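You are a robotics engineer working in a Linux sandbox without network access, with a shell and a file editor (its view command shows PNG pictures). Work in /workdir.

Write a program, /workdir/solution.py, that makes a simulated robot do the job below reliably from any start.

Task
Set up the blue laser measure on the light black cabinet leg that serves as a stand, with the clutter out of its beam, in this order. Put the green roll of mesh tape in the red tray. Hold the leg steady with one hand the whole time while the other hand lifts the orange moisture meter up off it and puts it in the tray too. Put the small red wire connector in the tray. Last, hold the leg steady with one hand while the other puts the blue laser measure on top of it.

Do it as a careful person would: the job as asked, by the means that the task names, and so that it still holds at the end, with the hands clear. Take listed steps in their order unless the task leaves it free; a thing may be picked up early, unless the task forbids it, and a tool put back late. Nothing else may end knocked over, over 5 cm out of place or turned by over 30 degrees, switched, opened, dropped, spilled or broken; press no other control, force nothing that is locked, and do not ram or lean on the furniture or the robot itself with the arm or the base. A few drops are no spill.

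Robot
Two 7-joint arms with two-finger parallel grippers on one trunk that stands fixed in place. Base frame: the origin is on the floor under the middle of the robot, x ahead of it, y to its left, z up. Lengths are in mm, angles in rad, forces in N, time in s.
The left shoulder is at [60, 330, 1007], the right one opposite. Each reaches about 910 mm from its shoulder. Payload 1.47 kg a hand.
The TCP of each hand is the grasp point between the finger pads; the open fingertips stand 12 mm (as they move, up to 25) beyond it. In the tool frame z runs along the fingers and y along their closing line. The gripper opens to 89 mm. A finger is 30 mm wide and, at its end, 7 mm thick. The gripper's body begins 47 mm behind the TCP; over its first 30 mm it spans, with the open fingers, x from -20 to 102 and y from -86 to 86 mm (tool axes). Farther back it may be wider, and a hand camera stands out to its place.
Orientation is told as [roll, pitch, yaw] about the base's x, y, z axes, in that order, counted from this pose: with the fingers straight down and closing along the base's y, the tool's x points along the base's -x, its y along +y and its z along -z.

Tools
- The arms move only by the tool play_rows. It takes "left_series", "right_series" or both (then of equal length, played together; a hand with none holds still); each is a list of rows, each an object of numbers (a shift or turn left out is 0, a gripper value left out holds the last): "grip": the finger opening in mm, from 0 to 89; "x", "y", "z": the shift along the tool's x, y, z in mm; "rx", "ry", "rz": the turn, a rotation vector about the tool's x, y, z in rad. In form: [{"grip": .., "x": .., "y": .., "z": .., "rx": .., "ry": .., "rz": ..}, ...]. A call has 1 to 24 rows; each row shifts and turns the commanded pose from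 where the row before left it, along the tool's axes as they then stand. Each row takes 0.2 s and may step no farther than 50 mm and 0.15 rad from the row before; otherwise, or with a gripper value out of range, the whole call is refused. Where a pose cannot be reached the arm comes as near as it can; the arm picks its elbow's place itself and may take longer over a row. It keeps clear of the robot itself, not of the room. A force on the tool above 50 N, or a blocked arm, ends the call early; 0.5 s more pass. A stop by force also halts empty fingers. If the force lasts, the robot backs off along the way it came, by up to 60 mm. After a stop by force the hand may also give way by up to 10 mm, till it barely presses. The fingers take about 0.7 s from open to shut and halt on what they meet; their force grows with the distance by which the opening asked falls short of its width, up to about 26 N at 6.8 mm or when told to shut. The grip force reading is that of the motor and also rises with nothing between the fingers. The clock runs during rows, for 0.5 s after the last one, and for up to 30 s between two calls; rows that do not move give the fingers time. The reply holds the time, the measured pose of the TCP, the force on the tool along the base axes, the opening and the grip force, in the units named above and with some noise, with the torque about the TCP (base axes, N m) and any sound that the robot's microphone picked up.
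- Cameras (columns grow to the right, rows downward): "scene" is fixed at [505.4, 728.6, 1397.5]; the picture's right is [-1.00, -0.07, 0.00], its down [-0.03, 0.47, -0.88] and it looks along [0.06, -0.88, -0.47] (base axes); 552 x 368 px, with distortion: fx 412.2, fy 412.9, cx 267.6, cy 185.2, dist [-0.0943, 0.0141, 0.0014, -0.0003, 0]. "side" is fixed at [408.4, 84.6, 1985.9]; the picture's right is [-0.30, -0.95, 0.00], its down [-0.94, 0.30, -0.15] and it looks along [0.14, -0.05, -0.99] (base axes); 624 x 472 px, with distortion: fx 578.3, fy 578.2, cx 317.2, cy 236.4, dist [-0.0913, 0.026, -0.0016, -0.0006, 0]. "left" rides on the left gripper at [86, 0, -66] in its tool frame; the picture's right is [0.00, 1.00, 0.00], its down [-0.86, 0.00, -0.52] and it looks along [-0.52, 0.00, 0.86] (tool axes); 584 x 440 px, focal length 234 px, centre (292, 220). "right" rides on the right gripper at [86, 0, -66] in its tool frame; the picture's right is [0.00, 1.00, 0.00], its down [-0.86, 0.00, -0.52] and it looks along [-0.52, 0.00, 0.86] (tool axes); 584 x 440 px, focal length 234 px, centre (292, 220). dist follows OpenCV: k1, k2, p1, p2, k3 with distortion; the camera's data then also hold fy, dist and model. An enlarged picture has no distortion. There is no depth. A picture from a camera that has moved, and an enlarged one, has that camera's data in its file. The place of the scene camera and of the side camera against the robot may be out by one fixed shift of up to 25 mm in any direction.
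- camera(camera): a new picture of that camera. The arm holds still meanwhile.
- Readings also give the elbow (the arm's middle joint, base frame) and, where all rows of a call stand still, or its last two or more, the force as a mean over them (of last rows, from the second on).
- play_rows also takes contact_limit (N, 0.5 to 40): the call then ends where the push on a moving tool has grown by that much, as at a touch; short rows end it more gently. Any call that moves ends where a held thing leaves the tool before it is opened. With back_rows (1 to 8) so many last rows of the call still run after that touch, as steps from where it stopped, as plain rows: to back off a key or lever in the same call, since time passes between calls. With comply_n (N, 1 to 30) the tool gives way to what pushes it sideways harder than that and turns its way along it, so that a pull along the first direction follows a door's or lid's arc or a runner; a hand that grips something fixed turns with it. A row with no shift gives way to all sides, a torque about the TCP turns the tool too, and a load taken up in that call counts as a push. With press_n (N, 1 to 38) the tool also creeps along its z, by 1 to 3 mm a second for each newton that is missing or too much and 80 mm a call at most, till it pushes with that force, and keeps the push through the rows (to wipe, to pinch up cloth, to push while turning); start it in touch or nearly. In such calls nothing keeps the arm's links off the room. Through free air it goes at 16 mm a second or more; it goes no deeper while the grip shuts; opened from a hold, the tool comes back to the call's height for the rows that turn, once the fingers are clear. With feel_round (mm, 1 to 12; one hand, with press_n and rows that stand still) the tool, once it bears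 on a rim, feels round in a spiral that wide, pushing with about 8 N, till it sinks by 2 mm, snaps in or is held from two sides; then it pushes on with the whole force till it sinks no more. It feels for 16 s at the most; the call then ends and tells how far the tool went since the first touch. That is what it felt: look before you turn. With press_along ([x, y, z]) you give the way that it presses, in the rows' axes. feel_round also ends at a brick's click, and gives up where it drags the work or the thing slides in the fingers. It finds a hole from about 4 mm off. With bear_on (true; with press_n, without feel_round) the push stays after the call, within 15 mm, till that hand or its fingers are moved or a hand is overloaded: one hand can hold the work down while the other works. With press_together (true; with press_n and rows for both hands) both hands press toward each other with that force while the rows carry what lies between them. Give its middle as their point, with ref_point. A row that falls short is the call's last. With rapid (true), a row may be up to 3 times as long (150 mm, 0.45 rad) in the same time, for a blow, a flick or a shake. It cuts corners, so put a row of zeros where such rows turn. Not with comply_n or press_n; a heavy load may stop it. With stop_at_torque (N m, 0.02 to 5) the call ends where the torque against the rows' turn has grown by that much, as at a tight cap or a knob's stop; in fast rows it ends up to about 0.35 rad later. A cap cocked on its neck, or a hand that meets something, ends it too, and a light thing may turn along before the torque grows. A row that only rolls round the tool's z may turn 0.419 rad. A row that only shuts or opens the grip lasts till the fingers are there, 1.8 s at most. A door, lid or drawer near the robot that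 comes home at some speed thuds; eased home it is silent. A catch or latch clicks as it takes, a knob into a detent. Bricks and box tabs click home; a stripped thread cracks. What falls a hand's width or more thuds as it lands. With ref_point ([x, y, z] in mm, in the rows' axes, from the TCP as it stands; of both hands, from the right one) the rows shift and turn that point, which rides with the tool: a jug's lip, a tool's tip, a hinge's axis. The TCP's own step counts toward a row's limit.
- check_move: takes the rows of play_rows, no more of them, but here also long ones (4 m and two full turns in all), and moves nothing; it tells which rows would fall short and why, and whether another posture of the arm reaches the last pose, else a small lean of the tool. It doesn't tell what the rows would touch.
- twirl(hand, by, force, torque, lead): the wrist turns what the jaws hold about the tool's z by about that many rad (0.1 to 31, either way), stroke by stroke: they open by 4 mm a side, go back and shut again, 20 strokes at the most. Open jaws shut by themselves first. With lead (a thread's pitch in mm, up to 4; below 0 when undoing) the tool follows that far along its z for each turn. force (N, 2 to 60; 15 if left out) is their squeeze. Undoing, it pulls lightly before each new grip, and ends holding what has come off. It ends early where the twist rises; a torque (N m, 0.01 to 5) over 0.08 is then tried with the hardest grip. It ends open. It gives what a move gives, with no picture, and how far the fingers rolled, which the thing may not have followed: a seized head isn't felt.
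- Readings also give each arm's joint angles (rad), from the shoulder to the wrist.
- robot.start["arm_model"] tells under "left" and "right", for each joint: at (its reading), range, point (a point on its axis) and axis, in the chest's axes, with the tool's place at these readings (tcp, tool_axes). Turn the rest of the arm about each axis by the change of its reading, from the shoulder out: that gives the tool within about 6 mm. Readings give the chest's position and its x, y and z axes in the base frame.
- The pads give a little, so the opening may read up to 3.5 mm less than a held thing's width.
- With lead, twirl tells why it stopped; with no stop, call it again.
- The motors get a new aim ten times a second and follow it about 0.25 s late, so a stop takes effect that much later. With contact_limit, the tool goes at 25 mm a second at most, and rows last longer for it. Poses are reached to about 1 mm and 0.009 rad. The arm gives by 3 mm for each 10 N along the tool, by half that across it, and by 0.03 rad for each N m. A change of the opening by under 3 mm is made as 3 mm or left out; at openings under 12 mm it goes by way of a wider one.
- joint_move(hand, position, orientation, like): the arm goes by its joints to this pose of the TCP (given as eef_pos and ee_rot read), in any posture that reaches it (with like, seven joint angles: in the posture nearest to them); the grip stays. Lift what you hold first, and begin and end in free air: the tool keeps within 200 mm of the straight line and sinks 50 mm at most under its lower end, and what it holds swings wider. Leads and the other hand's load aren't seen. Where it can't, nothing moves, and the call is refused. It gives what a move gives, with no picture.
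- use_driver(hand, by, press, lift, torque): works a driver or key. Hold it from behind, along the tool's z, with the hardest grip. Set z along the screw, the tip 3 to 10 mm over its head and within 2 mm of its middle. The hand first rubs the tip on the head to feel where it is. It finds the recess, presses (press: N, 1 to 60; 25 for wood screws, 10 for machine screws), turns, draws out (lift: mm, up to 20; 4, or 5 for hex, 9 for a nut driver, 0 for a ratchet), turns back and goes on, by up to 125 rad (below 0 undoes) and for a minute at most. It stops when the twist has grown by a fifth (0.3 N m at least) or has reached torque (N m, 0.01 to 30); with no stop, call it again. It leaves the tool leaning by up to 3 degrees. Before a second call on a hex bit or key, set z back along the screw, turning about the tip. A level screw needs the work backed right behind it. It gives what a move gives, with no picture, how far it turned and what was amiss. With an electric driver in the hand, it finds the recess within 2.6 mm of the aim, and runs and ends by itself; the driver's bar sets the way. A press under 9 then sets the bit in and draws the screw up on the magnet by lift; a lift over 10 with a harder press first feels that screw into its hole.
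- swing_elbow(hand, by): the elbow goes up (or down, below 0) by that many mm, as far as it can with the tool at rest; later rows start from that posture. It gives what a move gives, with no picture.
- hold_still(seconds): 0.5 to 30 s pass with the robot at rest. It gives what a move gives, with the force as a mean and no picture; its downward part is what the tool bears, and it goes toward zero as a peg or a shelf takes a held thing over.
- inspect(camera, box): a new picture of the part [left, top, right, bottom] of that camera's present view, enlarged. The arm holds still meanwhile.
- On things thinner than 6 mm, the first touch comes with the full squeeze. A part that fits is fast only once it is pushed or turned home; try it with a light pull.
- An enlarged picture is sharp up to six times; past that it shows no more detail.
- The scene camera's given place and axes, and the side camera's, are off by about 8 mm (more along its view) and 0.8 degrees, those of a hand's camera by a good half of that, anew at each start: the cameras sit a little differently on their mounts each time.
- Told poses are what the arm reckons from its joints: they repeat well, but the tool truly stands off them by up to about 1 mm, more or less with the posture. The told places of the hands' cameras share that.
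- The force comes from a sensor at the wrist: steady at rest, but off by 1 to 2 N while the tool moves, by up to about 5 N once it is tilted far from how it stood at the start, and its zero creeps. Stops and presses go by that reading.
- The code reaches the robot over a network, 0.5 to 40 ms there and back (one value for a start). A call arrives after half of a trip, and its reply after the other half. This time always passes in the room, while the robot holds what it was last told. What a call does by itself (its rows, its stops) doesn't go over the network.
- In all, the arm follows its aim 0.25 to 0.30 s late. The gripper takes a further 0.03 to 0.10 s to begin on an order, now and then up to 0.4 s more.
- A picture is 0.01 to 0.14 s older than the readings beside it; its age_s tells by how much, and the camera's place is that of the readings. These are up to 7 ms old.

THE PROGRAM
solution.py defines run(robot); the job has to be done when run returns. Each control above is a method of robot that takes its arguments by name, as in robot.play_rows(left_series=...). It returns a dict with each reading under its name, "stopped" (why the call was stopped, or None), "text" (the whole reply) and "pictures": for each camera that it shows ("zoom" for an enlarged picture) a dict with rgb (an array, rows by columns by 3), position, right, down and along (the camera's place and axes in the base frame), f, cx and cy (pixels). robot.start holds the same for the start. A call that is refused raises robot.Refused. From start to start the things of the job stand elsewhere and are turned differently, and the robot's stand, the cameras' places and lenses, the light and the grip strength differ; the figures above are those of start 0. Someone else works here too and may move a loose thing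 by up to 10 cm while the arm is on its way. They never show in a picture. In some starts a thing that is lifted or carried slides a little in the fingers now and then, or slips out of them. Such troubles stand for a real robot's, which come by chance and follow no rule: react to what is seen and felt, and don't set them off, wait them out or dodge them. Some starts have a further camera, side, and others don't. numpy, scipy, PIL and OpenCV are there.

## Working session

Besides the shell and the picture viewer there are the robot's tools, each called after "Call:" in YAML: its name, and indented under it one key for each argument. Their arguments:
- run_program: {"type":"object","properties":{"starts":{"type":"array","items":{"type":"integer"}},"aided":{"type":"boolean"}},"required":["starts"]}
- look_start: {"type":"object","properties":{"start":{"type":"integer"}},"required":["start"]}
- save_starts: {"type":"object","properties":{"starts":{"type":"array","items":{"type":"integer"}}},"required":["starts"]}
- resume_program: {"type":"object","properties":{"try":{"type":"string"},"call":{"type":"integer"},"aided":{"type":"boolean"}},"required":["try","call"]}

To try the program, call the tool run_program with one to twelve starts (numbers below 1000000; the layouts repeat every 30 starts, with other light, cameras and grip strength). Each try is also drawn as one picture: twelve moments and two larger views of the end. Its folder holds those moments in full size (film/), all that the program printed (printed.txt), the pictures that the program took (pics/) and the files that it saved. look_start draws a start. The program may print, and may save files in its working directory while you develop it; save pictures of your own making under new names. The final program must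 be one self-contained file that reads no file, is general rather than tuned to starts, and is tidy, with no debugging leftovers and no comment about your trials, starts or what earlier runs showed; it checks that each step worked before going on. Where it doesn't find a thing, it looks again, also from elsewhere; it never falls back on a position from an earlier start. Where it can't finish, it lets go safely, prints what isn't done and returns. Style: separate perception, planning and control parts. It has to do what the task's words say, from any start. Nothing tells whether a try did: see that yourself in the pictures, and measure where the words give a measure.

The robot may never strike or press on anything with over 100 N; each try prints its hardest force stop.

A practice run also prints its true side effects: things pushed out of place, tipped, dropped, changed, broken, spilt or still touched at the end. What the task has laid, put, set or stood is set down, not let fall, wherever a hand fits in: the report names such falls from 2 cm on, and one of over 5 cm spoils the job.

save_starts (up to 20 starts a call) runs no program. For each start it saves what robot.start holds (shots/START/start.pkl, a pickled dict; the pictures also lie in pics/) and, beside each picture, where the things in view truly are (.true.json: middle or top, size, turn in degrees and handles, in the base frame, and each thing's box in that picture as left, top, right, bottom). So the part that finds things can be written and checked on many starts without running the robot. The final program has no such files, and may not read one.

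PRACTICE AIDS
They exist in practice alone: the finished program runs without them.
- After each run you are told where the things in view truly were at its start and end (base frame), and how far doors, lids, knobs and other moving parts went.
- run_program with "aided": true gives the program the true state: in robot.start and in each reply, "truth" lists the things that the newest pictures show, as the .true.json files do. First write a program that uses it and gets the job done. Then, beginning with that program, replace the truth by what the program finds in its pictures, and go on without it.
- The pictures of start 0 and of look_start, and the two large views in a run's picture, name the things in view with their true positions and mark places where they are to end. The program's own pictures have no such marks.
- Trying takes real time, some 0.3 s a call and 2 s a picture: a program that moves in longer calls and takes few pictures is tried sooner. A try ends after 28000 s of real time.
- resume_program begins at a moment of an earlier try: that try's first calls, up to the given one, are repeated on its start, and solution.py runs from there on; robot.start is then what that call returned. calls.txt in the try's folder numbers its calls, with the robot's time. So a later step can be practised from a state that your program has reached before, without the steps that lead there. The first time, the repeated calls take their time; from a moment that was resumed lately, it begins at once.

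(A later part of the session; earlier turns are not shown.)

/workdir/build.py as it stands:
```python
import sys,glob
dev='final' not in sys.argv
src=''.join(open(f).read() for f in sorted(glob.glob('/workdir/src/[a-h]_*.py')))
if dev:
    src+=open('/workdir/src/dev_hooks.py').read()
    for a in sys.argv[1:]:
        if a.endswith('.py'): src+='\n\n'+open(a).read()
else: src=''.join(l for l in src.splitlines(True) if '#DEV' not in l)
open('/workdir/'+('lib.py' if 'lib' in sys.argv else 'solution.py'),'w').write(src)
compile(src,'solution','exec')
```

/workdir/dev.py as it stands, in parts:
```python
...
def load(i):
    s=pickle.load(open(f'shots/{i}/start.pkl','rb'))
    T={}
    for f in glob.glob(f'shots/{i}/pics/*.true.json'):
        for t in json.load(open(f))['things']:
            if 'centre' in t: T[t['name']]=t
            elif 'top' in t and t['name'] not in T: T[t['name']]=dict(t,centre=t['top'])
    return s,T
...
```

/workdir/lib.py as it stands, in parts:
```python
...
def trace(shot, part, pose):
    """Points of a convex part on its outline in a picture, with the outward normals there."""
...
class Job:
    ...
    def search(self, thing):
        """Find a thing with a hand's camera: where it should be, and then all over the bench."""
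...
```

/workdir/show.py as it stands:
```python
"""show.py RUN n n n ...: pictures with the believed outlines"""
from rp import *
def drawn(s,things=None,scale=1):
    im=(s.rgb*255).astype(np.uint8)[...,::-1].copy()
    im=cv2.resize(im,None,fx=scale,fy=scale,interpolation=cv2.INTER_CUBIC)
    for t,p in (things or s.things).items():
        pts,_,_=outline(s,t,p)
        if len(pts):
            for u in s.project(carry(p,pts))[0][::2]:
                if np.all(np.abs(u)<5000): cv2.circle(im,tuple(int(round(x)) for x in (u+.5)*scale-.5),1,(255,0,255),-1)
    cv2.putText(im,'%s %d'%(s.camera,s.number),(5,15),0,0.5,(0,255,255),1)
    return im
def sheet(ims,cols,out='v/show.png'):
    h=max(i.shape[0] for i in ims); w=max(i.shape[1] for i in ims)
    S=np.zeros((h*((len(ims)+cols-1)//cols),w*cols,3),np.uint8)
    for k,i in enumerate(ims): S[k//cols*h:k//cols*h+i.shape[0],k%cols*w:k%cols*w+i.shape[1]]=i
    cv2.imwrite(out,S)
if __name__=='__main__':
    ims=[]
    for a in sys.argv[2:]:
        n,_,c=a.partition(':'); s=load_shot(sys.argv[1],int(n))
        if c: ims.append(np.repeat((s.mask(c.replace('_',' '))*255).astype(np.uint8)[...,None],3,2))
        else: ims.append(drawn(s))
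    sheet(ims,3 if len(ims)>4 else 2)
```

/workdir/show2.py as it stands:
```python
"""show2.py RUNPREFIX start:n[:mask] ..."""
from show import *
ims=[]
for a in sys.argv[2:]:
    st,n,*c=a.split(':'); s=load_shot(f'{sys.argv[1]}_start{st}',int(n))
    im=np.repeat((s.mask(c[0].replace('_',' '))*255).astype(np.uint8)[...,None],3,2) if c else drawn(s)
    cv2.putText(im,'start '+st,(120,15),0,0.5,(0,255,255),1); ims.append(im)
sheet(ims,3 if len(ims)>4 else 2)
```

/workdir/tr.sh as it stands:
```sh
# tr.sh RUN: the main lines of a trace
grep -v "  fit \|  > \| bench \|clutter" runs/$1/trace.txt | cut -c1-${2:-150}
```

```bash
cd /workdir; cat rp.py q35.py src/dev_hooks.py; for r in runs/0[23]*; do grep -H "spot leg.*moved [0-9][0-9]\." $r/trace.txt 2>/dev/null | head -2; done | cut -c1-200
```

```text
"""offline helpers: load the room of a run's plan"""
import os, sys, pickle, time
os.environ['OMP_NUM_THREADS']='1'
import subprocess; subprocess.run([sys.executable,'/workdir/build.py','lib'])
from lib import *
import lib
THINGS={t.name:t for t in TRUE}
def load_room(run,name):
    s=pickle.load(open(f'runs/{run}/robot.pkl','rb')); chest=pose_of(s['chest position'],np.array(s['chest axes']).T)
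    room=Room({h:Arm(s['arm_model'][h],chest) for h in HANDS})
    d=pickle.load(open(f'runs/{run}/{name}.pkl','rb')); d=d.get('room',d)
    room.bench=d['bench']; room.poses={THINGS[k]:v for k,v in d['poses'].items()}; room.stances=d['stances']
    room.clutter=None if d['clutter'] is None else cKDTree(d['clutter'])
    return room
def load_shot(run,n):
    d=pickle.load(open(f'runs/{run}/s{n:03d}.pkl','rb'))
    s=Shot(d['camera'],d['picture'],d['mounts'],d['gap'],d['bodies'],{THINGS[k]:v for k,v in d['things'].items()})
    s.truth={THINGS[k]:v for k,v in d['truth'].items()}; s.number=n
    return s
"""replay all relocation plans of runs"""
from rp import *
import re,glob
class FakeJob(Job):
    def __init__(s,room):
        s.room=room; s.hands=SimpleNamespace(hold=None,free=lambda:list(HANDS)); s.tape_ends=(-1,1)
for run in sys.argv[1:]:
    L=open(f'runs/{run}/trace.txt').read().split('\n'); step=None; last=None; done=set()
    for l in L:
        for s in STEPS:
            if '===== '+s.thing.name in l: step=s
        m=re.search(r'PLAN (\d+) (.*)',l)
        if m and last and step.thing not in done:
            done.add(step.thing)
            room=load_room(run,'p%02d'%int(m.group(1))); job=FakeJob(room); t0=time.time()
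            d=job.plan_detour(step,room.wary())
            print(run,step.thing.name,'| was',last[:7],'->',m.group(2)[:34],'| now',d and ('drag' if hasattr(d,'touch') else 'move '+d.grasp.hand, '%.1f'%d.cost,(d.target-room.poses[step.thing])[:2,3],d.then and '%s %.1f'%(d.then.grasp.hand,d.then.cost)),'%.0fs'%(time.time()-t0),flush=True)
        last=m.group(2) if m else None


import pickle, time, re
np.set_printoptions(precision=1, suppress=True, linewidth=220)
DEV = SimpleNamespace(n=0, shots=0, file=None, truth={}, t0=time.time(), clock=0, robot=None)
TRUE = {TRAY: 'punch list tray', TAPE: 'mesh tape', METER: 'moisture meter', LASER: 'laser measure', CONNECTOR: 'wire connector', LEG: 'cabinet leg'}
def note(*a):
    if DEV.file:
        print('%5.1f|%4.0f' % (DEV.clock, time.process_time()), *[('%.2f' % x if isinstance(x, (float, np.floating)) else x) for x in a], file=DEV.file, flush=True)
def start_trace(robot):
    DEV.file = open('trace.txt', 'w')
    pickle.dump({k: robot.start[k] for k in ('arm_model', 'chest position', 'chest axes')}, open('robot.pkl', 'wb'))
    def picture(self, camera):
        reply = self.robot.camera(camera=camera); DEV.raw = reply.get('truth')
        return reply['pictures'][camera]
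    Driver.picture = picture; DEV.raw = robot.start.get('truth')
def true_pose(thing):
    raw = DEV.raw
    if isinstance(raw, dict): raw = raw.get('things')
    for t in raw or ():
        if t['name'] == TRUE[thing] and 'centre' in t:
            return shift(*t['centre']) @ turn(z=np.radians(t['yaw'])) @ shift(-7.5 if thing is METER else 0)
def trace_call(driver, control, arguments, reply):
    DEV.n += 1; DEV.clock = reply['clock']
    h = arguments.get('hand') or ('left' if 'left_series' in arguments else 'right')
    rows = arguments.get(h + '_series', [])
    extra = [l for l in reply['text'].split('\n') if l.strip() and not l.startswith(('left_', 'right_', 'chest', 'clock')) and 'joints allow a turn' not in l and not l.startswith('stopped')]
    dq = ' dq %.2f' % np.abs(driver.joints(h) - arguments['like']).max() if 'like' in arguments else ''
    note('  >', h[0], control[:5], len(rows), driver.tool(h)[:3, 3], 'F', np.array(reply[h + '_wrist_force']), 'g', driver.gap(h), dq, (reply['stopped'] or '')[:110], ' '.join(extra)[:260])
def dump_room(room):
    return dict(bench=room.bench, poses={k.name: v for k, v in room.poses.items()}, stances=dict(room.stances), clutter=None if room.clutter is None else room.clutter.data)
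def keep_shot(job, shot, picture):
    DEV.shots += 1; shot.number = DEV.shots; DEV.room = job.room
    shot.truth = {k: true_pose(k) for k in TRUE}
    pickle.dump(dict(camera=shot.camera, picture=picture, mounts=dict(job.mounts), gap=shot.gap, bodies=shot.bodies, things={k.name: v for k, v in shot.things.items()}, truth={k.name: v for k, v in shot.truth.items()}, load=job.load and job.load.thing.name, room=dump_room(job.room)), open('s%03d.pkl' % DEV.shots, 'wb'))
def off_truth(shot, thing, pose):
    t = shot.truth[thing]
    return '' if t is None else 'err %s' % (pose - t)[:3, 3]
def note_sight(job, what, thing, shots, found):
    old = job.room.poses.get(thing)
    note('     ', what, thing.name.split()[-1], ','.join(s.camera[0] + str(s.number) for s in shots), *(('none',) if found is None else (found.pose[:3, 3], '%.0f' % np.degrees(heading(found.pose[:, 0])), 'up %.0f' % found.pose[2, 2], 'sup', found.support, 'view', found.in_view, 'moved', '-' if old is None else apart(old, found.pose)[0], off_truth(shots[-1], thing, found.pose))))
def note_clutter(room):
    if room.clutter is not None:
        p = carry(invert(room.bench), np.c_[room.clutter.data, np.zeros(room.clutter.n)])
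        note('clutter', len(p), p.min(0)[:2], p.max(0)[:2])
def note_plan(p):
    DEV.plans = getattr(DEV, 'plans', 0) + 1
    pickle.dump(dump_room(DEV.room), open('p%02d.pkl' % DEV.plans, 'wb'))
    if not p: return note('PLAN', DEV.plans, 'none')
    if hasattr(p, 'touch'): return note('PLAN', DEV.plans, 'drag', p.touch.hand, p.slide[:2, 3], p.cost)
    g = p.grasp; d = p.delivery
    note('PLAN', DEV.plans, '%s %.1f(g%.1f t%.0f x%.0f o%d|d%.1f sh%d cl%.0f)' % (g.hand[0], p.cost, g.cost, np.degrees(np.arccos(-g.tool[2, 2])), length(g.held[:3, 3]), g.opening - g.width, d.cost, d.short, d.carry.clearance), p.hold and 'hold %.1f spare %.0f slope %.0f' % (p.hold.cost, p.spare, np.degrees(np.arcsin(-p.hold.tool[2, 2]))))
runs/020_start14/trace.txt:242.7|  47       spot leg s52,s53 [702.8  92.4 940. ] 0 up 1 sup 0.88 view 1.00 moved 65.56 err [-0.2 -0.6  0. ]
runs/020_start29/trace.txt:262.1|  76       spot leg l51 [543.9 205.2 940. ] 0 up 1 sup 0.81 view 1.00 moved 94.35 err [-1.1  1.2  0. ]
runs/029_start66/trace.txt:234.8|  82       spot leg r45 [648.1  40.  940. ] 0 up 1 sup 0.57 view 1.00 moved 55.25 err [ 4.1 -4.   0. ]
runs/029_start66/trace.txt:254.3|  85       spot leg r49 [643.5  45.3 940. ] -0 up 1 sup 0.78 view 1.00 moved 11.03 err [-0.5  1.3  0. ]
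runs/029_start72/trace.txt:210.6|  70       spot leg r43 [601.  156.1 940. ] -0 up 1 sup 0.60 view 0.81 moved 67.98 err [0.  0.1 0. ]
runs/030_start74/trace.txt: 29.0|  19       spot leg s11,s12 [645.5  25.7 940. ] 0 up 1 sup 0.54 view 0.60 moved 26.52 err [-17.5 -19.3   0. ]
runs/030_start74/trace.txt: 60.0|  22       spot leg s15,s16 [645.9  26.4 940. ] 0 up 1 sup 0.56 view 0.59 moved 25.71 err [-17.1 -18.6   0. ]
runs/030_start80/trace.txt: 30.6|  36       spot leg s11,s12 [612.  -46.8 940. ] -0 up 1 sup 1.00 view 0.67 moved 20.37 err [-1.   0.2  0. ]
runs/030_start88/trace.txt:248.8|  65       spot leg l48 [358.  440.3 940. ] -0 up 1 sup 0.92 view 1.00 moved 11.74 err [ 0.  -0.7  0. ]
runs/031_start118/trace.txt:188.8|  56       spot leg l36 [394.3 394.  940. ] -0 up 1 sup 0.88 view 0.83 moved 58.25 err [-0.7  1.   0. ]
runs/032_start108/trace.txt:229.9|  88       spot leg l41 [502.8 557.9 940. ] -0 up 1 sup 0.89 view 1.00 moved 98.16 err [ 0.8  0.9 -0. ]
```

```bash
cd /workdir; for s in 115 145; do echo "#### $s"; bash tr.sh 032_start$s 170 | sed -n '/===== moist/,$p'; done; grep -l leant runs/032*/trace.txt
```

```text
#### 115
112.2|  20 ===== moisture meter
112.2|  22 PLAN 4 r 6.1(g3.3 t43 x54 o28|d2.0 sh0 cl3) hold 0.7 spare 49 slope 11
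137.5|  22 SETBACK the moisture meter is not where it was
141.7|  24 PLAN 5 r 6.0(g2.9 t60 x42 o28|d3.1 sh0 cl4) None
146.5|  24       spot measure r35 [888.7 291.3 905. ] -103 up 1 sup 0.69 view 1.00 moved 1.68 err [ 0.7  1.3 -0. ]
149.1|  24       spot measure r36 [887.5 291.3 905. ] -101 up 1 sup 0.60 view 1.00 moved 0.63 err [-0.5  1.3 -0. ]
149.1|  24       spot connector r36 [623.8 203.8 903. ] 0 up 1 sup 0.72 view 1.00 moved 2.74 err [-0.2 -1.2 -0. ]
151.9|  24       spot measure r37 [888.1 291.3 905. ] -102 up 1 sup 0.61 view 1.00 moved 0.67 err [ 0.1  1.3 -0. ]
155.7|  24 gripped moisture meter 55.20 55
158.2|  24 in hand moisture meter 0.99 0.46 True [-3.8 -0.2 -0.3] [ 0.5 -0.5 -0.2] s38 err [-1.   0.5 -0.6]
158.2|  24       spot measure r38 [887.5 291.2 905. ] -101 up 1 sup 0.61 view 1.00 moved 0.52 err [-0.5  1.2 -0. ]
158.2|  24       spot connector r38 [623.6 204.  903. ] 0 up 1 sup 0.85 view 1.00 moved 2.23 err [-0.4 -1.  -0. ]
158.2|  25 delivery 2.92 short 0 cl 4.57 [ 782.6 -171.6  908. ]
163.3|  25 in hand moisture meter 0.94 0.79 True [ 0.2 -0.1  0.4] [ 0.2 -0.6  0.4] s39 err [-0.2 -0.4 -1.2]
163.3|  25       spot connector r39 [620. 212. 898.] 99 up 0 sup 0.83 view 1.00 moved 8.27 err [-4.  7. -5.]
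168.9|  25 set down True [-0.7 -0.9  5.3]
186.2|  25 ===== wire connector
186.2|  27 PLAN 6 r 4.0(g0.9 t30 x24 o28|d3.1 sh10 cl5) None
194.1|  27       spot connector r44 [624.2 205.  903. ] 0 up 1 sup 0.67 view 1.00 moved 2.52 err [ 0.2  0.  -0. ]
196.6|  27       spot connector r45 [624.  204.7 903. ] -0 up 1 sup 0.67 view 1.00 moved 2.70 err [ 0.  -0.3 -0. ]
202.9|  27 gripped wire connector 14.00 18
204.1|  27 delivery 2.76 short 10 cl 5.82 [ 664.2 -152.   907. ]
215.9|  27 set down False [ 0.5 -0.2 -0.1]
223.9|  27 ===== laser measure
223.9|  28 PLAN 7 none
223.9|  52 PLAN 8 drag left [-240.   60.] 6.80
275.9|  58 PLAN 9 l 5.3(g1.0 t34 x34 o28|d2.1 sh0 cl5) hold 0.8 spare 9 slope 19
275.9| 183 PLAN 10 drag left [-30.   0.] 6.53
312.9| 183       spot leg r58 [758.4  98.1 940. ] -0 up 1 sup 0.84 view 1.00 moved 5.07 err [ 0.4  0.1 -0. ]
336.2| 183 gripped laser measure 54.80 55
337.4| 183 in hand laser measure 1.00 0.77 True [-0.1  0.1  0.3] [-0.1 -0.3  0.2] s65 err [-0.5  0.1 -0.2]
337.4| 183 delivery 2.10 short 0 cl 6.36 [ 758.4   97.6 1005. ]
339.3| 184       spot measure l66 [655.7 349.2 905. ] -109 up 1 sup 1.00 view 0.96 moved 1.31 err [-0.3  0.2 -0. ]
339.3| 184 SETBACK the laser measure slipped out of the fingers
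343.6| 184       spot measure l67 [655.4 349.7 905. ] -110 up 1 sup 0.99 view 1.00 moved 0.66 err [-0.6  0.7 -0. ]
346.1| 186 PLAN 11 l 2.8(g1.3 t34 x45 o28|d1.5 sh0 cl7) None
360.2| 186 gripped laser measure 55.20 55
361.4| 186 in hand laser measure 0.96 0.81 True [ 0.5  0.3 -1.3] [-0.2 -0.8  0.4] s73 err [-0.4 -0.1  0.2]
361.4| 186 delivery 1.64 short 0 cl 6.02 [ 758.4   97.6 1005. ]
370.0| 186 in hand laser measure 0.95 0.69 True [ 0.2 -0.  -0.1] [-0. -0. -0.] s74 err [-0.8  0.   0.3]
374.9| 186 set down True [-0.1 -0.3 -0.4]
#### 145
108.6|  21 ===== moisture meter
108.6|  23 PLAN 4 r 5.9(g2.6 t52 x42 o28|d2.6 sh0 cl6) hold 0.7 spare 40 slope 11
131.1|  23       spot measure r31 [887.9 291.4 905. ] -102 up 1 sup 0.69 view 1.00 moved 0.33 err [-0.1  1.4 -0. ]
134.4|  23       spot measure r32 [887.9 291.6 905. ] -101 up 1 sup 0.72 view 1.00 moved 0.55 err [-0.1  1.6 -0. ]
136.8|  23       spot connector r33 [623.5 204.4 903. ] 0 up 1 sup 0.95 view 1.00 moved 8.31 err [-0.5 -0.6 -0. ]
138.0|  24       spot measure r34 [888.  291.3 905. ] -101 up 1 sup 0.72 view 1.00 moved 0.40 err [ 0.   1.3 -0. ]
139.2|  24 SETBACK the wire connector is not where it was
145.1|  25 PLAN 5 r 5.4(g2.9 t52 x52 o28|d2.5 sh0 cl8) None
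149.5|  25       spot measure r37 [890.  292.4 905. ] -103 up 1 sup 0.66 view 1.00 moved 2.35 err [ 2.   2.4 -0. ]
154.3|  25       spot measure r39 [888.  291.2 905. ] -101 up 1 sup 0.70 view 1.00 moved 0.82 err [ 0.   1.2 -0. ]
156.1|  25 gripped moisture meter 58.20 55
158.0|  25 SETBACK the fingers missed the moisture meter
163.8|  25       spot meter r40 [ 764.4  103.9 1004. ] -98 up 1 sup 0.94 view 0.72 moved 9.14 err [ 0.4  0.5 -0. ]
163.8|  25       spot tray r40 none
163.8|  25       spot measure r40 [888.3 291.8 905. ] -101 up 1 sup 0.72 view 1.00 moved 0.62 err [ 0.3  1.8 -0. ]
168.9|  27 PLAN 6 r 4.6(g2.8 t43 x54 o28|d1.8 sh0 cl6) None
174.2|  27       spot meter r43 none
174.2|  27       spot measure r43 none
182.5|  27 gripped moisture meter 55.00 55
183.6|  27 in hand moisture meter 0.92 0.66 True [-4.7 -0.4 -0.3] [ 0.4 -1.3 -0.4] s46 err [-0.5 -0.5 -0.6]
183.6|  28 delivery 2.45 short 0 cl 1.80 [ 773.6 -169.8  908. ]
190.5|  28 in hand moisture meter 0.93 0.84 True [-0.1 -0.2  0.2] [0.5 0.  0.2] s47 err [-0.9  0.2 -1. ]
198.2|  28 set down True [ 0.2  0.7 -0.4]
215.8|  28 ===== wire connector
215.8|  30 PLAN 7 r 3.7(g0.9 t30 x24 o28|d2.8 sh10 cl5) None
226.4|  30       spot connector r53 [624.  204.7 903. ] 0 up 1 sup 0.61 view 1.00 moved 0.64 err [-0.  -0.3 -0. ]
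231.3|  30 gripped wire connector 13.40 18
232.4|  30 delivery 2.49 short 10 cl 6.30 [ 663.  -143.1  907. ]
243.8|  30 set down False [ 0.  -0.2  0. ]
251.5|  30 ===== laser measure
251.5|  31 PLAN 8 none
251.5|  60 PLAN 9 drag left [-240.   60.] 6.79
306.8|  61       spot measure l63 [668.  343.8 905. ] -123 up 1 sup 0.99 view 1.00 moved 21.03 err [ 0.   0.8 -0. ]
309.0|  65 PLAN 10 l 4.2(g1.0 t34 x34 o28|d1.4 sh0 cl12) hold 0.9 spare 11 slope 15
341.5|  65 gripped laser measure 55.00 55
342.6|  65 in hand laser measure 1.00 0.78 True [-0.   0.1 -1.9] [-0.2 -0.2  0.4] s73 err [-0.6 -0.8 -0.2]
342.6|  66 delivery 1.64 short 0 cl 11.28 [ 757.6   99.6 1005. ]
347.7|  66       spot measure l74 [729.4 224.6 905. ] 173 up 1 sup 0.97 view 0.88 moved 8.47 err [ 0.4  0.6 -0. ]
347.7|  66 SETBACK the laser measure slipped out of the fingers
350.2|  66       spot measure l75 [729.5 224.7 905. ] 173 up 1 sup 1.00 view 1.00 moved 0.04 err [ 0.5  0.7 -0. ]
352.7|  68 PLAN 11 l 2.6(g0.8 t52 x20 o28|d1.7 sh0 cl6) None
367.3|  68 gripped laser measure 54.70 55
368.4|  68 in hand laser measure 0.99 0.63 True [ 0.2 -0.1 -1.6] [ 0.1 -0.3  0. ] s82 err [ 0.2 -0.3 -0.5]
368.4|  68 delivery 1.85 short 0 cl 5.13 [ 757.6   99.6 1005. ]
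374.8|  68 in hand laser measure 1.00 0.52 True [-0.   0.1 -0.1] [-0.2  0.3 -0.1] s83 err [-0.3  0.3 -0.5]
374.8|  68       spot tray l83 [ 702.7 -162.4  920. ] 168 up 1 sup 0.56 view 0.99 moved 2.02 err [-0.3 -2.4 -0. ]
378.7|  68 set down True [-0.1  0.1 -1.2]
```

```bash
cd /workdir; awk -F'|' '$1+0>=112 && $1+0<=160' runs/032_start115/trace.txt | grep -v "tray\|tape\|measure" | cut -c1-190; echo; awk -F'|' '$1+0>=130 && $1+0<=170' runs/032_start145/trace.txt | grep -v "tray\|tape\|measure" | cut -c1-190
```

```text
112.2|  20   > r play_ 1 [ 221.1 -533.8 1056.4] F [0.2 0.  0.3] g 88.80   
112.2|  20 ===== moisture meter
112.2|  20       fit meter s25,s26 [ 755.5  100.8 1004. ] -90 up 1 sup 0.86 view 1.00 moved 0.40 err [-0.5  1.3 -0. ]
112.2|  20       fit leg s25,s26 [756.3 100.7 940. ] -0 up 1 sup 0.96 view 0.57 moved 0.79 err [0.3 0.7 0. ]
112.2|  20       fit connector s25,s26 [623.2 207.2 903. ] 0 up 1 sup 0.92 view 1.00 moved 1.63 err [-0.8  2.2 -0. ]
112.2|  22 PLAN 4 r 6.1(g3.3 t43 x54 o28|d2.0 sh0 cl3) hold 0.7 spare 49 slope 11
115.3|  22   > l play_ 1 [ 221.8  532.8 1057. ] F [-0.3  0.1 -0.3] g 78.00   
119.0|  22   > l joint 0 [ 739.3  200.6 1032.1] F [-0.2 -1.9  0.6] g 78.00  dq 0.02  
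119.0|  22       fit meter l27 [ 756.   100.7 1004. ] -90 up 1 sup 0.98 view 1.00 moved 0.53 err [ 0.   1.2 -0. ]
119.0|  22       fit leg l27 [755.9 100.6 940. ] 0 up 1 sup 1.00 view 0.16 moved 1.15 err [-0.1  0.6  0. ]
122.6|  22   > l play_ 10 [738.9 201.2 957.2] F [-0.3 -1.9  0.8] g 78.00   
122.6|  22       fit meter l28 [ 756.    99.9 1004. ] -90 up 1 sup 0.93 view 1.00 moved 0.82 err [-0.   0.4 -0. ]
122.6|  22       fit leg l28 [756.6  98.  940. ] 0 up 1 sup 1.00 view 0.40 moved 3.28 err [ 0.6 -2.   0. ]
125.1|  22   > l play_ 6 [746.8 157.4 950.3] F [-0.3 -1.8  0.7] g 78.00   
125.1|  22       fit meter l29 [ 755.6  100.4 1004. ] -90 up 1 sup 1.00 view 1.00 moved 0.47 err [-0.4  0.9 -0. ]
127.6|  22   > l play_ 6 [754.6 114.4 939.7] F [-0.2 -1.8  0.7] g 78.00   
130.8|  22   > l play_ 9 [754.3 114.4 940.1] F [-0.2 -1.6  0.6] g 33.20   
131.8|  22   > r play_ 1 [ 221.1 -533.6 1057.4] F [-0.1  0.   0.4] g 82.80   
135.0|  22   > r joint 0 [ 736.   -26.3 1051.2] F [-0.2  0.3  0.5] g 82.80  dq 0.05  
135.0|  22       fit meter r31 [ 757.1   98.8 1004. ] -86 up 1 sup 0.88 view 0.58 moved 2.19 err [-0.4  0.3 -0. ]
135.0|  22       fit connector r31 [622.6 205.3 903. ] 0 up 1 sup 0.82 view 1.00 moved 0.62 err [-1.4  0.3  0. ]
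136.3|  22   > r hold_ 0 [ 736.   -26.3 1051.3] F [-0.1  0.2  0.3] g 82.80   
136.3|  22       fit meter r32 [ 757.    98.7 1004. ] -86 up 1 sup 0.90 view 0.57 moved 0.15 err [-0.5  0.3 -0. ]
136.3|  22       fit connector r32 [622.6 205.4 903. ] 0 up 1 sup 0.74 view 1.00 moved 0.13 err [-1.4  0.4  0. ]
137.5|  22   > r hold_ 0 [ 736.   -26.3 1051.3] F [-0.3  0.4  0.3] g 82.80   
137.5|  22 SETBACK the moisture meter is not where it was
139.9|  22   > r joint 0 [ 221.4 -534.3 1057.5] F [ 0.4 -0.4  0.4] g 82.80  dq 0.03  
141.7|  22   > r play_ 1 [ 221.2 -533.4 1057.7] F [-0.3  0.3  0.1] g 88.80   
141.7|  22       fit meter s33,s34 [ 757.5   99.5 1004. ] -86 up 1 sup 0.78 view 0.68 moved 0.90 err [-0.  1. -0.]
141.7|  23       fit connector s33,s34 [623. 207. 903.] 0 up 1 sup 1.00 view 1.00 moved 1.62 err [-1.  2.  0.]
141.7|  24 PLAN 5 r 6.0(g2.9 t60 x42 o28|d3.1 sh0 cl4) None
144.0|  24   > r play_ 1 [ 221.2 -533.4 1057.6] F [-0.1  0.3  0.2] g 82.80   
146.5|  24   > r joint 0 [ 746.5  -16.3 1064.7] F [-0.3  1.1 -0.3] g 82.80  dq 0.04  
146.5|  24       fit meter r35 [ 756.9   98.8 1004. ] -85 up 1 sup 0.91 view 0.48 moved 0.11 err [-0.6  0.3 -0. ]
146.5|  24       fit connector r35 [622.5 206.3 903. ] 0 up 1 sup 0.85 view 1.00 moved 0.83 err [-1.5  1.3  0. ]
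149.1|  24   > r play_ 6 [ 754.8   21.4 1043.6] F [-0.1  0.5 -0.2] g 82.80   
149.1|  24       fit meter r36 [ 756.8   98.9 1004. ] -85 up 1 sup 0.90 view 0.51 moved 0.13 err [-0.7  0.4 -0. ]
149.1|  24       fit connector r36 [622.3 206.2 903. ] 0 up 1 sup 0.71 view 1.00 moved 0.14 err [-1.7  1.2  0. ]
149.1|  24       spot connector r36 [623.8 203.8 903. ] 0 up 1 sup 0.72 view 1.00 moved 2.74 err [-0.2 -1.2 -0. ]
151.9|  24   > r play_ 6 [ 759.8   60.1 1019.8] F [-0.3  0.7  0.2] g 82.80   
151.9|  24       fit meter r37 [ 757.3   98.8 1004. ] -85 up 1 sup 1.00 view 0.62 moved 0.58 err [-0.1  0.3 -0. ]
151.9|  24       fit connector r37 [622.5 205.9 903. ] 0 up 1 sup 0.79 view 1.00 moved 0.37 err [-1.5  0.9  0. ]
155.7|  24   > r play_ 9 [ 759.5   59.8 1020.6] F [-0.4  0.5  0.1] g 55.20   
155.7|  24 gripped moisture meter 55.20 55
156.5|  24   > r play_ 1 [ 757.4   59.8 1021.9] F [-0.1  0.6 -1.3] g 55.20   
158.2|  24   > r play_ 6 [ 734.4   44.5 1031.4] F [-0.1  0.  -1.8] g 55.20   
158.2|  24 in hand moisture meter 0.99 0.46 True [-3.8 -0.2 -0.3] [ 0.5 -0.5 -0.2] s38 err [-1.   0.5 -0.6]
158.2|  24       fit connector r38 [622.4 205.9 903. ] 0 up 1 sup 0.70 view 1.00 moved 0.07 err [-1.6  0.9  0. ]
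158.2|  24       spot connector r38 [623.6 204.  903. ] 0 up 1 sup 0.85 view 1.00 moved 2.23 err [-0.4 -1.  -0. ]
158.2|  25 delivery 2.92 short 0 cl 4.57 [ 782.6 -171.6  908. ]

131.1|  23   > r joint 0 [ 737.9   -9.3 1073. ] F [-0.6  1.7 -2.6] g 82.90  dq 0.03  
131.1|  23       fit meter r31 [ 755.8  100.1 1004. ] -89 up 1 sup 0.80 view 0.54 moved 1.03 err [-1.2 -0.4 -0. ]
131.1|  23       fit connector r31 [620.6 210.1 898. ] -67 up -0 sup 0.77 view 1.00 moved 1.28 err [-3.4  5.1 -5. ]
134.4|  23   > r play_ 6 [ 747.5   26.8 1045.5] F [-0.7  1.6 -2.7] g 82.90   
134.4|  23       fit meter r32 [ 756.1  100.1 1004. ] -89 up 1 sup 0.97 view 0.57 moved 0.36 err [-0.9  0.6 -0. ]
134.4|  23       fit connector r32 [620.1 210.1 898. ] -61 up -0 sup 0.74 view 1.00 moved 0.49 err [-3.9  5.1 -5. ]
136.8|  23   > r play_ 6 [ 756.5   60.  1016.7] F [-0.3  1.8 -2.4] g 82.90   
136.8|  23       fit meter r33 [ 756.7   99.5 1004. ] -89 up 1 sup 1.00 view 0.66 moved 0.84 err [-0.3 -0.  -0. ]
136.8|  23       fit connector r33 [620.1 209.5 898. ] -54 up -0 sup 0.56 view 1.00 moved 0.63 err [-3.9  4.5 -5. ]
136.8|  23       spot connector r33 [623.5 204.4 903. ] 0 up 1 sup 0.95 view 1.00 moved 8.31 err [-0.5 -0.6 -0. ]
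138.0|  23   > r hold_ 0 [ 756.5   59.7 1017.2] F [-0.7  1.9 -2.5] g 82.90   
138.0|  23       fit meter r34 [ 756.4   99.8 1004. ] -89 up 1 sup 0.99 view 0.65 moved 0.38 err [-0.6  0.3 -0. ]
138.0|  24       fit connector r34 [623.  204.7 903. ] 0 up 1 sup 0.95 view 1.00 moved 0.51 err [-1.  -0.3 -0. ]
139.2|  24   > r hold_ 0 [ 756.6   59.7 1017.2] F [-0.6  1.6 -2.5] g 82.90   
139.2|  24 SETBACK the wire connector is not where it was
141.8|  24   > r play_ 10 [ 741.7   -2.3 1066. ] F [-0.9  1.4 -2.9] g 82.90   
144.2|  24   > r joint 0 [ 221.3 -533.3 1056.7] F [-0.6  0.1  0.4] g 82.90  dq 0.02  
145.1|  24   > r play_ 1 [ 222.2 -533.9 1056.6] F [-0.1  0.  -0.3] g 89.00   
145.1|  24       fit meter s35,s36 [ 756.3  100.7 1004. ] -89 up 1 sup 0.76 view 0.72 moved 0.90 err [-0.7  1.2 -0. ]
145.1|  24       fit leg s35,s36 [756.3  99.5 940. ] 0 up 1 sup 0.88 view 0.31 moved 1.59 err [-0.7 -0.5  0. ]
145.1|  24       fit connector s35,s36 [622.6 204.9 903. ] 0 up 1 sup 0.97 view 1.00 moved 0.48 err [-1.4 -0.1  0. ]
145.1|  25 PLAN 5 r 5.4(g2.9 t52 x52 o28|d2.5 sh0 cl8) None
147.1|  25   > r play_ 1 [ 222.1 -533.9 1056.7] F [ 0.1 -0.1 -0.1] g 82.90   
149.5|  25   > r joint 0 [ 740.8  -19.3 1072.6] F [-0.6  1.9 -1.9] g 82.90  dq 0.03  
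149.5|  25       fit meter r37 [ 756.6  100.2 1004. ] -89 up 1 sup 0.89 view 0.53 moved 0.50 err [-0.4 -0.3 -0. ]
149.5|  25       fit connector r37 [623.  205.6 903. ] 0 up 1 sup 0.95 view 1.00 moved 0.94 err [-1.   0.6  0. ]
151.9|  25   > r play_ 6 [ 748.2   14.8 1045.6] F [-0.8  1.7 -2.7] g 82.90   
151.9|  25       fit meter r38 [ 755.8   99.9 1004. ] -89 up 1 sup 0.97 view 0.56 moved 0.59 err [-1.2  0.4 -0. ]
151.9|  25       fit connector r38 [622.2 205.1 903. ] 0 up 1 sup 0.90 view 1.00 moved 0.89 err [-1.8  0.1  0. ]
154.3|  25   > r play_ 6 [ 756.5   50.3 1017.4] F [-0.5  1.6 -2.5] g 82.90   
154.3|  25       fit meter r39 [ 756.4   99.6 1004. ] -89 up 1 sup 0.98 view 0.63 moved 0.16 err [-0.6  0.1 -0. ]
154.3|  25       fit connector r39 [622.8 204.8 903. ] 0 up 1 sup 0.81 view 1.00 moved 0.62 err [-1.2 -0.2 -0. ]
156.1|  25 gripped moisture meter 58.20 55
158.0|  25   > r play_ 6 [ 756.3   49.8 1017.1] F [-0.9  1.9 -2.3] g 83.20   
158.0|  25 SETBACK the fingers missed the moisture meter
160.6|  25   > r play_ 10 [ 741.7  -12.3 1066.6] F [-0.5  1.7 -2.5] g 83.20   
162.9|  25   > r joint 0 [ 692.    59.6 1128.3] F [ 0.  -0.2 -1.6] g 83.20  dq 0.04  
163.8|  25   > r play_ 1 [ 692.    59.6 1128.3] F [ 0.1 -0.2 -1.6] g 89.00   
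163.8|  25       spot meter r40 [ 764.4  103.9 1004. ] -98 up 1 sup 0.94 view 0.72 moved 9.14 err [ 0.4  0.5 -0. ]
163.8|  25       fit meter r40 [ 764.4  103.9 1004. ] -98 up 1 sup 0.94 view 0.72 moved 0.00 err [ 0.4  0.5 -0. ]
163.8|  25       fit connector r40 [623.4 205.4 903. ] 0 up 1 sup 0.85 view 1.00 moved 0.88 err [-0.6  0.4 -0. ]
166.2|  25   > r joint 0 [ 574.7  -87.8 1170.6] F [-0.1 -0.2 -1.1] g 89.00  dq 0.14  
168.9|  25   > r joint 0 [ 222.4 -533.6 1056.7] F [-0.1  0.1 -0.1] g 89.00  dq 0.03  
168.9|  25       fit meter s41,s42 [ 764.1  104.4 1004. ] -98 up 1 sup 0.75 view 0.78 moved 0.57 err [ 0.  1. -0.]
168.9|  25       fit leg s41,s42 [756.3  99.7 940. ] 0 up 1 sup 0.92 view 0.31 moved 1.77 err [-0.7 -0.3  0. ]
168.9|  25       fit connector s41,s42 [622.7 205.1 903. ] 0 up 1 sup 0.91 view 1.00 moved 0.76 err [-1.3  0.1  0. ]
168.9|  27 PLAN 6 r 4.6(g2.8 t43 x54 o28|d1.8 sh0 cl6) None
```

```bash
cd /workdir; awk -F'|' '$1+0>=154 && $1+0<=161' runs/032_start145/trace.txt | cut -c1-330; python show2.py 032 145:38 145:39 145:40
```

```text
154.3|  25   > r play_ 6 [ 756.5   50.3 1017.4] F [-0.5  1.6 -2.5] g 82.90   
154.3|  25       fit meter r39 [ 756.4   99.6 1004. ] -89 up 1 sup 0.98 view 0.63 moved 0.16 err [-0.6  0.1 -0. ]
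154.3|  25       fit measure r39 [887.9 291.3 905. ] -101 up 1 sup 0.70 view 1.00 moved 0.70 err [-0.1  1.3 -0. ]
154.3|  25       spot measure r39 [888.  291.2 905. ] -101 up 1 sup 0.70 view 1.00 moved 0.82 err [ 0.   1.2 -0. ]
154.3|  25       fit connector r39 [622.8 204.8 903. ] 0 up 1 sup 0.81 view 1.00 moved 0.62 err [-1.2 -0.2 -0. ]
156.1|  25   > r play_ 9 [ 756.3   50.  1017.5] F [-1.3  1.8 -1.7] g 58.20  stopped in row 5 (right hand): the held thing left the tool; the commanded pose is now the measured one 
156.1|  25 gripped moisture meter 58.20 55
158.0|  25   > r play_ 6 [ 756.3   49.8 1017.1] F [-0.9  1.9 -2.3] g 83.20   
158.0|  25 SETBACK the fingers missed the moisture meter
160.6|  25   > r play_ 10 [ 741.7  -12.3 1066.6] F [-0.5  1.7 -2.5] g 83.20   
```

View /workdir/v/show.png

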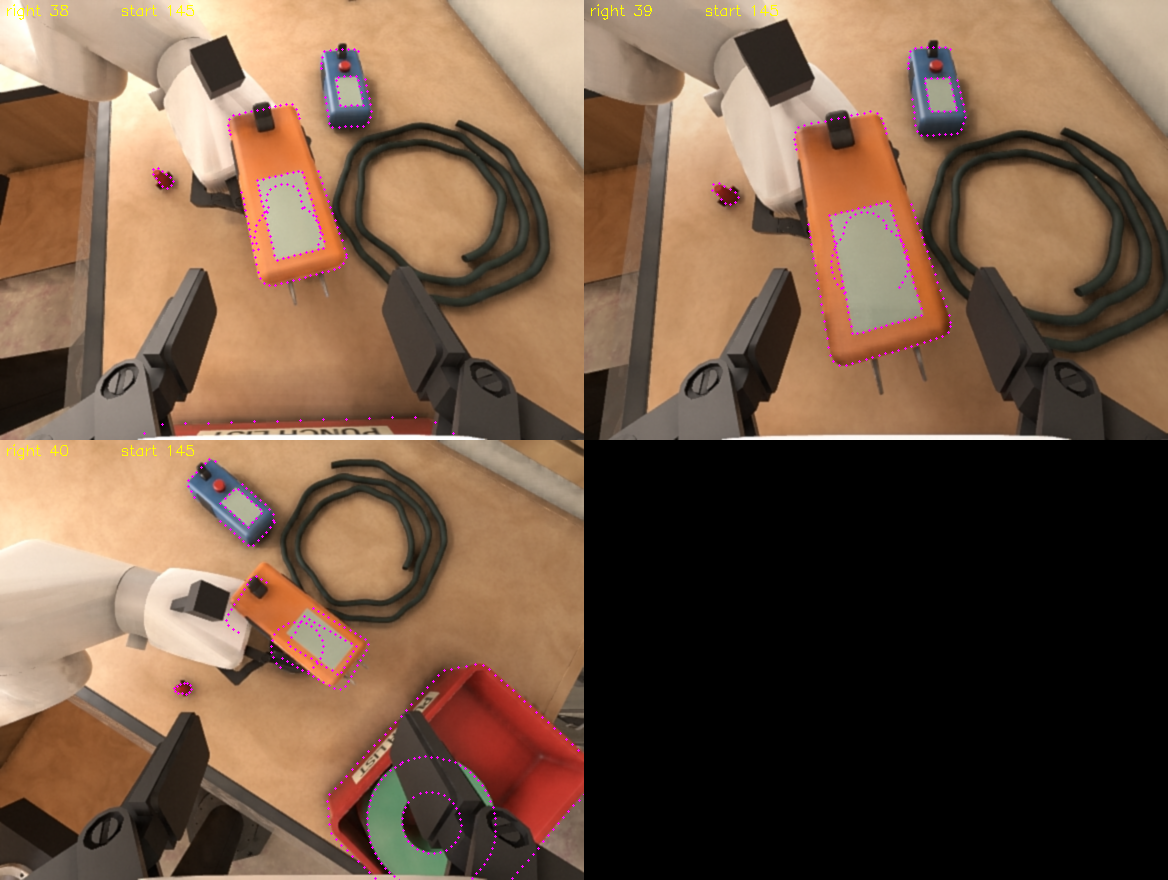

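```bash
cd /workdir; for r in runs/02[5-9]* runs/03*; do [ -f $r/trace.txt ] || continue; n=$(grep -c "SETBACK.*slipped" $r/trace.txt); s=${r##*start}; [ $n -gt 0 ] && { echo "$r layout $((s%30)) slips $n"; grep "PLAN\|SETBACK.*slipped\|gripped" $r/trace.txt | grep -B2 "slipped" | grep -v "^--" | cut -c1-110; }; done; echo; for r in runs/02[5-9]* runs/03*; do s=${r##*start}; echo -n "$((s%30)):$s "; done | tr ' ' '\n' | sort -n | tr '\n' ' '; python - <<'E'
import glob,json,collections
c=collections.Counter()
for f in glob.glob('/workdir/shots/*/**/*.true.json',recursive=True):
    d=json.load(open(f)); d=d.get('things',d) if isinstance(d,dict) else d
    for t in d:
        if t['name']=='wire connector': c[round(t['centre'][2])]+=1
print(c)
E
```

```text
runs/027_start19 layout 19 slips 1
236.0|  36 PLAN 6 l 1.8(g0.8 t24 x34 o28|d1.0 sh0 cl14) None
248.8|  37 gripped laser measure 54.90 55
252.3|  37 SETBACK the laser measure slipped out of the fingers
runs/030_start78 layout 18 slips 1
376.5| 161 PLAN 9 r 3.5(g1.6 t52 x52 o28|d1.0 sh0 cl16) hold 0.8 spare 22 slope 11
409.3| 162 gripped laser measure 54.80 55
412.0| 162 SETBACK the laser measure slipped out of the fingers
runs/030_start82 layout 22 slips 2
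196.5|  61 PLAN 6 drag left [-42.4   0. ] 6.70
250.7|  61 gripped laser measure 55.10 55
253.7|  61 SETBACK the laser measure slipped out of the fingers
259.1|  63 PLAN 7 l 3.3(g1.0 t43 x34 o28|d2.3 sh0 cl2) None
271.7|  63 gripped laser measure 54.70 55
274.9|  63 SETBACK the laser measure slipped out of the fingers
runs/031_start108 layout 18 slips 2
466.4| 291 PLAN 15 l 21.8(g0.5 t0 x18 o28|d0.3 sh0 cl11) None
507.9| 292 gripped laser measure 55.20 55
512.7| 292 SETBACK the laser measure slipped out of the fingers
577.3| 333 PLAN 19 l 5.6(g0.4 t0 x11 o28|d0.6 sh0 cl4) None
613.6| 334 gripped laser measure 54.80 55
618.6| 334 SETBACK the laser measure slipped out of the fingers
runs/031_start115 layout 25 slips 4
257.4|  60 PLAN 8 l 4.2(g1.0 t34 x34 o28|d1.5 sh0 cl12) hold 0.7 spare 11 slope 15
290.9|  61 gripped laser measure 54.80 55
293.8|  61 SETBACK the laser measure slipped out of the fingers
300.2|  63 PLAN 9 l 2.2(g1.2 t24 x45 o28|d1.1 sh0 cl10) None
314.5|  63 gripped laser measure 54.80 55
320.1|  63 SETBACK the laser measure slipped out of the fingers
326.5|  65 PLAN 10 l 2.2(g1.2 t34 x45 o28|d0.9 sh0 cl11) None
340.3|  65 gripped laser measure 55.20 55
345.3|  65 SETBACK the laser measure slipped out of the fingers
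351.5|  67 PLAN 11 l 2.4(g1.1 t43 x34 o28|d1.3 sh0 cl6) None
365.7|  67 gripped laser measure 55.20 55
368.6|  67 SETBACK the laser measure slipped out of the fingers
runs/032_start115 layout 25 slips 1
275.9| 183 PLAN 10 drag left [-30.   0.] 6.53
336.2| 183 gripped laser measure 54.80 55
339.3| 184 SETBACK the laser measure slipped out of the fingers
runs/032_start145 layout 25 slips 1
309.0|  65 PLAN 10 l 4.2(g1.0 t34 x34 o28|d1.4 sh0 cl12) hold 0.9 spare 11 slope 15
341.5|  65 gripped laser measure 55.00 55
347.7|  66 SETBACK the laser measure slipped out of the fingers

0:120 0:30 0:90 1:31 1:91 2:62 3:63 4:64 5:65 6:66 7:67 8:68 9:69 10:70 11:71 12:72 13:13 13:73 14:104 14:44 14:44 14:74 14:74 15:15 16:76 17:17 18:108 18:108 18:138 18:48 18:78 19:19 19:19 20:110 20:110 20:50 20:80 21:21 21:21 22:112 22:22 22:82 23:113 23:83 23:83 23:83 24:24 25:115 25:115 25:145 25:85 26:116 26:26 26:26 26:86 27:27 28:118 28:88 28:88 29:89 Counter({903: 160})
```

```bash
cd /workdir; python - <<'E'
import glob,re,numpy as np
for f in sorted(glob.glob('runs/02[7-9]*/trace.txt')+glob.glob('runs/03*/trace.txt')):
    first=True; out=[]
    for l in open(f):
        if 'gripped' in l: first=True
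        m=re.search(r'in hand (\w+ \w+) ([\d.]+) ([\d.]+) (\w+) \[([^\]]*)\] \[([^\]]*)\]',l)
        if m:
            d=np.array(m.group(5).split(),float); a=np.array(m.group(6).split(),float)
            if not first and (np.linalg.norm(d)>2.5 or np.linalg.norm(a)>3): out.append((m.group(1).split()[-1],d.tolist(),a.tolist()))
            first=False
    if out: print(f.split('/')[1],out)
E
grep -h -B6 -A1 "SETBACK.*slipped" runs/032_start145/trace.txt runs/032_start115/trace.txt | cut -c1-260
```

```text
027_start21 [('tape', [-1.6, 1.7, -0.9], [0.0, -0.6, -3.8])]
027_start26 [('tape', [0.6, -0.3, -1.6], [-0.9, -0.1, -5.1]), ('meter', [-0.3, -0.0, -2.8], [0.1, -3.7, 0.1])]
027_start44 [('tape', [0.1, -0.0, 0.0], [-0.0, 0.1, -4.1]), ('tape', [0.0, 0.0, 0.0], [0.0, -0.1, 3.7])]
028_start21 [('tape', [-7.4, 4.5, 11.5], [-10.3, 19.9, -0.4])]
028_start26 [('tape', [0.0, -0.2, -4.9], [-0.3, 0.5, -1.3]), ('meter', [-0.3, -0.2, -2.8], [-0.0, -4.0, -0.4]), ('measure', [-0.0, -0.3, -3.3], [-0.2, -3.6, 0.0])]
028_start44 [('tape', [0.1, -0.1, -0.7], [0.8, 2.6, -2.8]), ('measure', [0.3, -0.0, -6.9], [-0.9, -1.5, -0.1]), ('measure', [-0.7, -0.2, 2.5], [-0.1, -2.4, -0.2])]
029_start63 [('tape', [2.2, 0.9, -2.6], [-1.5, 7.9, 2.0])]
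029_start66 [('meter', [0.1, -0.2, -2.9], [0.3, -4.4, -0.1])]
029_start70 [('tape', [-0.8, 0.1, -3.7], [-0.5, 0.3, -0.8])]
029_start71 [('tape', [0.2, -0.1, -3.6], [-0.1, 0.1, -0.4])]
030_start78 [('tape', [1.0, 0.0, 1.6], [-0.7, 4.4, -0.8])]
030_start80 [('measure', [-0.1, 0.1, -3.0], [0.3, -3.2, 0.1])]
030_start89 [('tape', [0.3, 0.1, -3.8], [1.5, -0.2, -0.4]), ('meter', [0.0, -0.0, -3.8], [-0.2, -2.6, 0.0])]
031_start108 [('measure', [0.8, -0.1, -5.3], [0.1, -3.9, 0.2])]
031_start113 [('tape', [1.3, 0.0, -1.6], [-0.1, 10.3, -0.7])]
031_start115 [('tape', [6.3, 2.2, -11.0], [-2.8, 3.6, -1.8])]
031_start83 [('tape', [0.5, -0.2, 0.4], [0.3, 4.8, -2.7]), ('meter', [-0.3, 0.3, -3.5], [-0.4, -3.8, -0.1])]
032_start108 [('meter', [0.3, -0.3, -1.6], [0.4, -3.8, 0.7]), ('measure', [-0.7, 0.1, -6.3], [0.2, 1.4, 0.2])]
032_start138 [('measure', [0.2, -0.3, -3.3], [0.3, 4.7, 0.1])]
032_start83 [('meter', [0.6, 0.4, -7.2], [-0.5, -8.6, -0.1])]
342.6|  65   > l play_ 3 [650.8 317.3 932.7] F [ 0.2 -0.1 -1.5] g 55.00   
342.6|  65 in hand laser measure 1.00 0.78 True [-0.   0.1 -1.9] [-0.2 -0.2  0.4] s73 err [-0.6 -0.8 -0.2]
342.6|  66 delivery 1.64 short 0 cl 11.28 [ 757.6   99.6 1005. ]
344.7|  66   > l play_ 7 [ 650.8  317.  1036.4] F [ 0.6 -0.4 -1.7] g 55.00   
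347.7|  66   > l play_ 13 [ 701.   222.4 1036.6] F [ 0.3 -0.3  0.4] g 40.60  stopped in row 13 (left hand): the held thing left the tool; the commanded pose is now the measured one heard: click, thud
347.7|  66       spot measure l74 [729.4 224.6 905. ] 173 up 1 sup 0.97 view 0.88 moved 8.47 err [ 0.4  0.6 -0. ]
347.7|  66 SETBACK the laser measure slipped out of the fingers
349.1|  66   > l joint 0 [ 654.4  236.3 1029.3] F [0.4 0.  0.3] g 40.60  dq 0.02  
--
336.2| 183 gripped laser measure 54.80 55
337.4| 183   > l play_ 3 [645.6 319.5 931.5] F [-0.1  1.8 -2.6] g 54.80   
337.4| 183 in hand laser measure 1.00 0.77 True [-0.1  0.1  0.3] [-0.1 -0.3  0.2] s65 err [-0.5  0.1 -0.2]
337.4| 183 delivery 2.10 short 0 cl 6.36 [ 758.4   97.6 1005. ]
339.3| 183   > l play_ 7 [ 645.1  319.7 1032.2] F [-0.3  1.6 -0.8] g 40.50  stopped in row 7 (left hand): the held thing left the tool; the commanded pose is now the measured one 
339.3| 184       spot measure l66 [655.7 349.2 905. ] -109 up 1 sup 1.00 view 0.96 moved 1.31 err [-0.3  0.2 -0. ]
339.3| 184 SETBACK the laser measure slipped out of the fingers
342.4| 184   > l joint 0 [ 579.3  346.4 1029.3] F [-0.2  0.  -1. ] g 40.50  dq 0.01  
```

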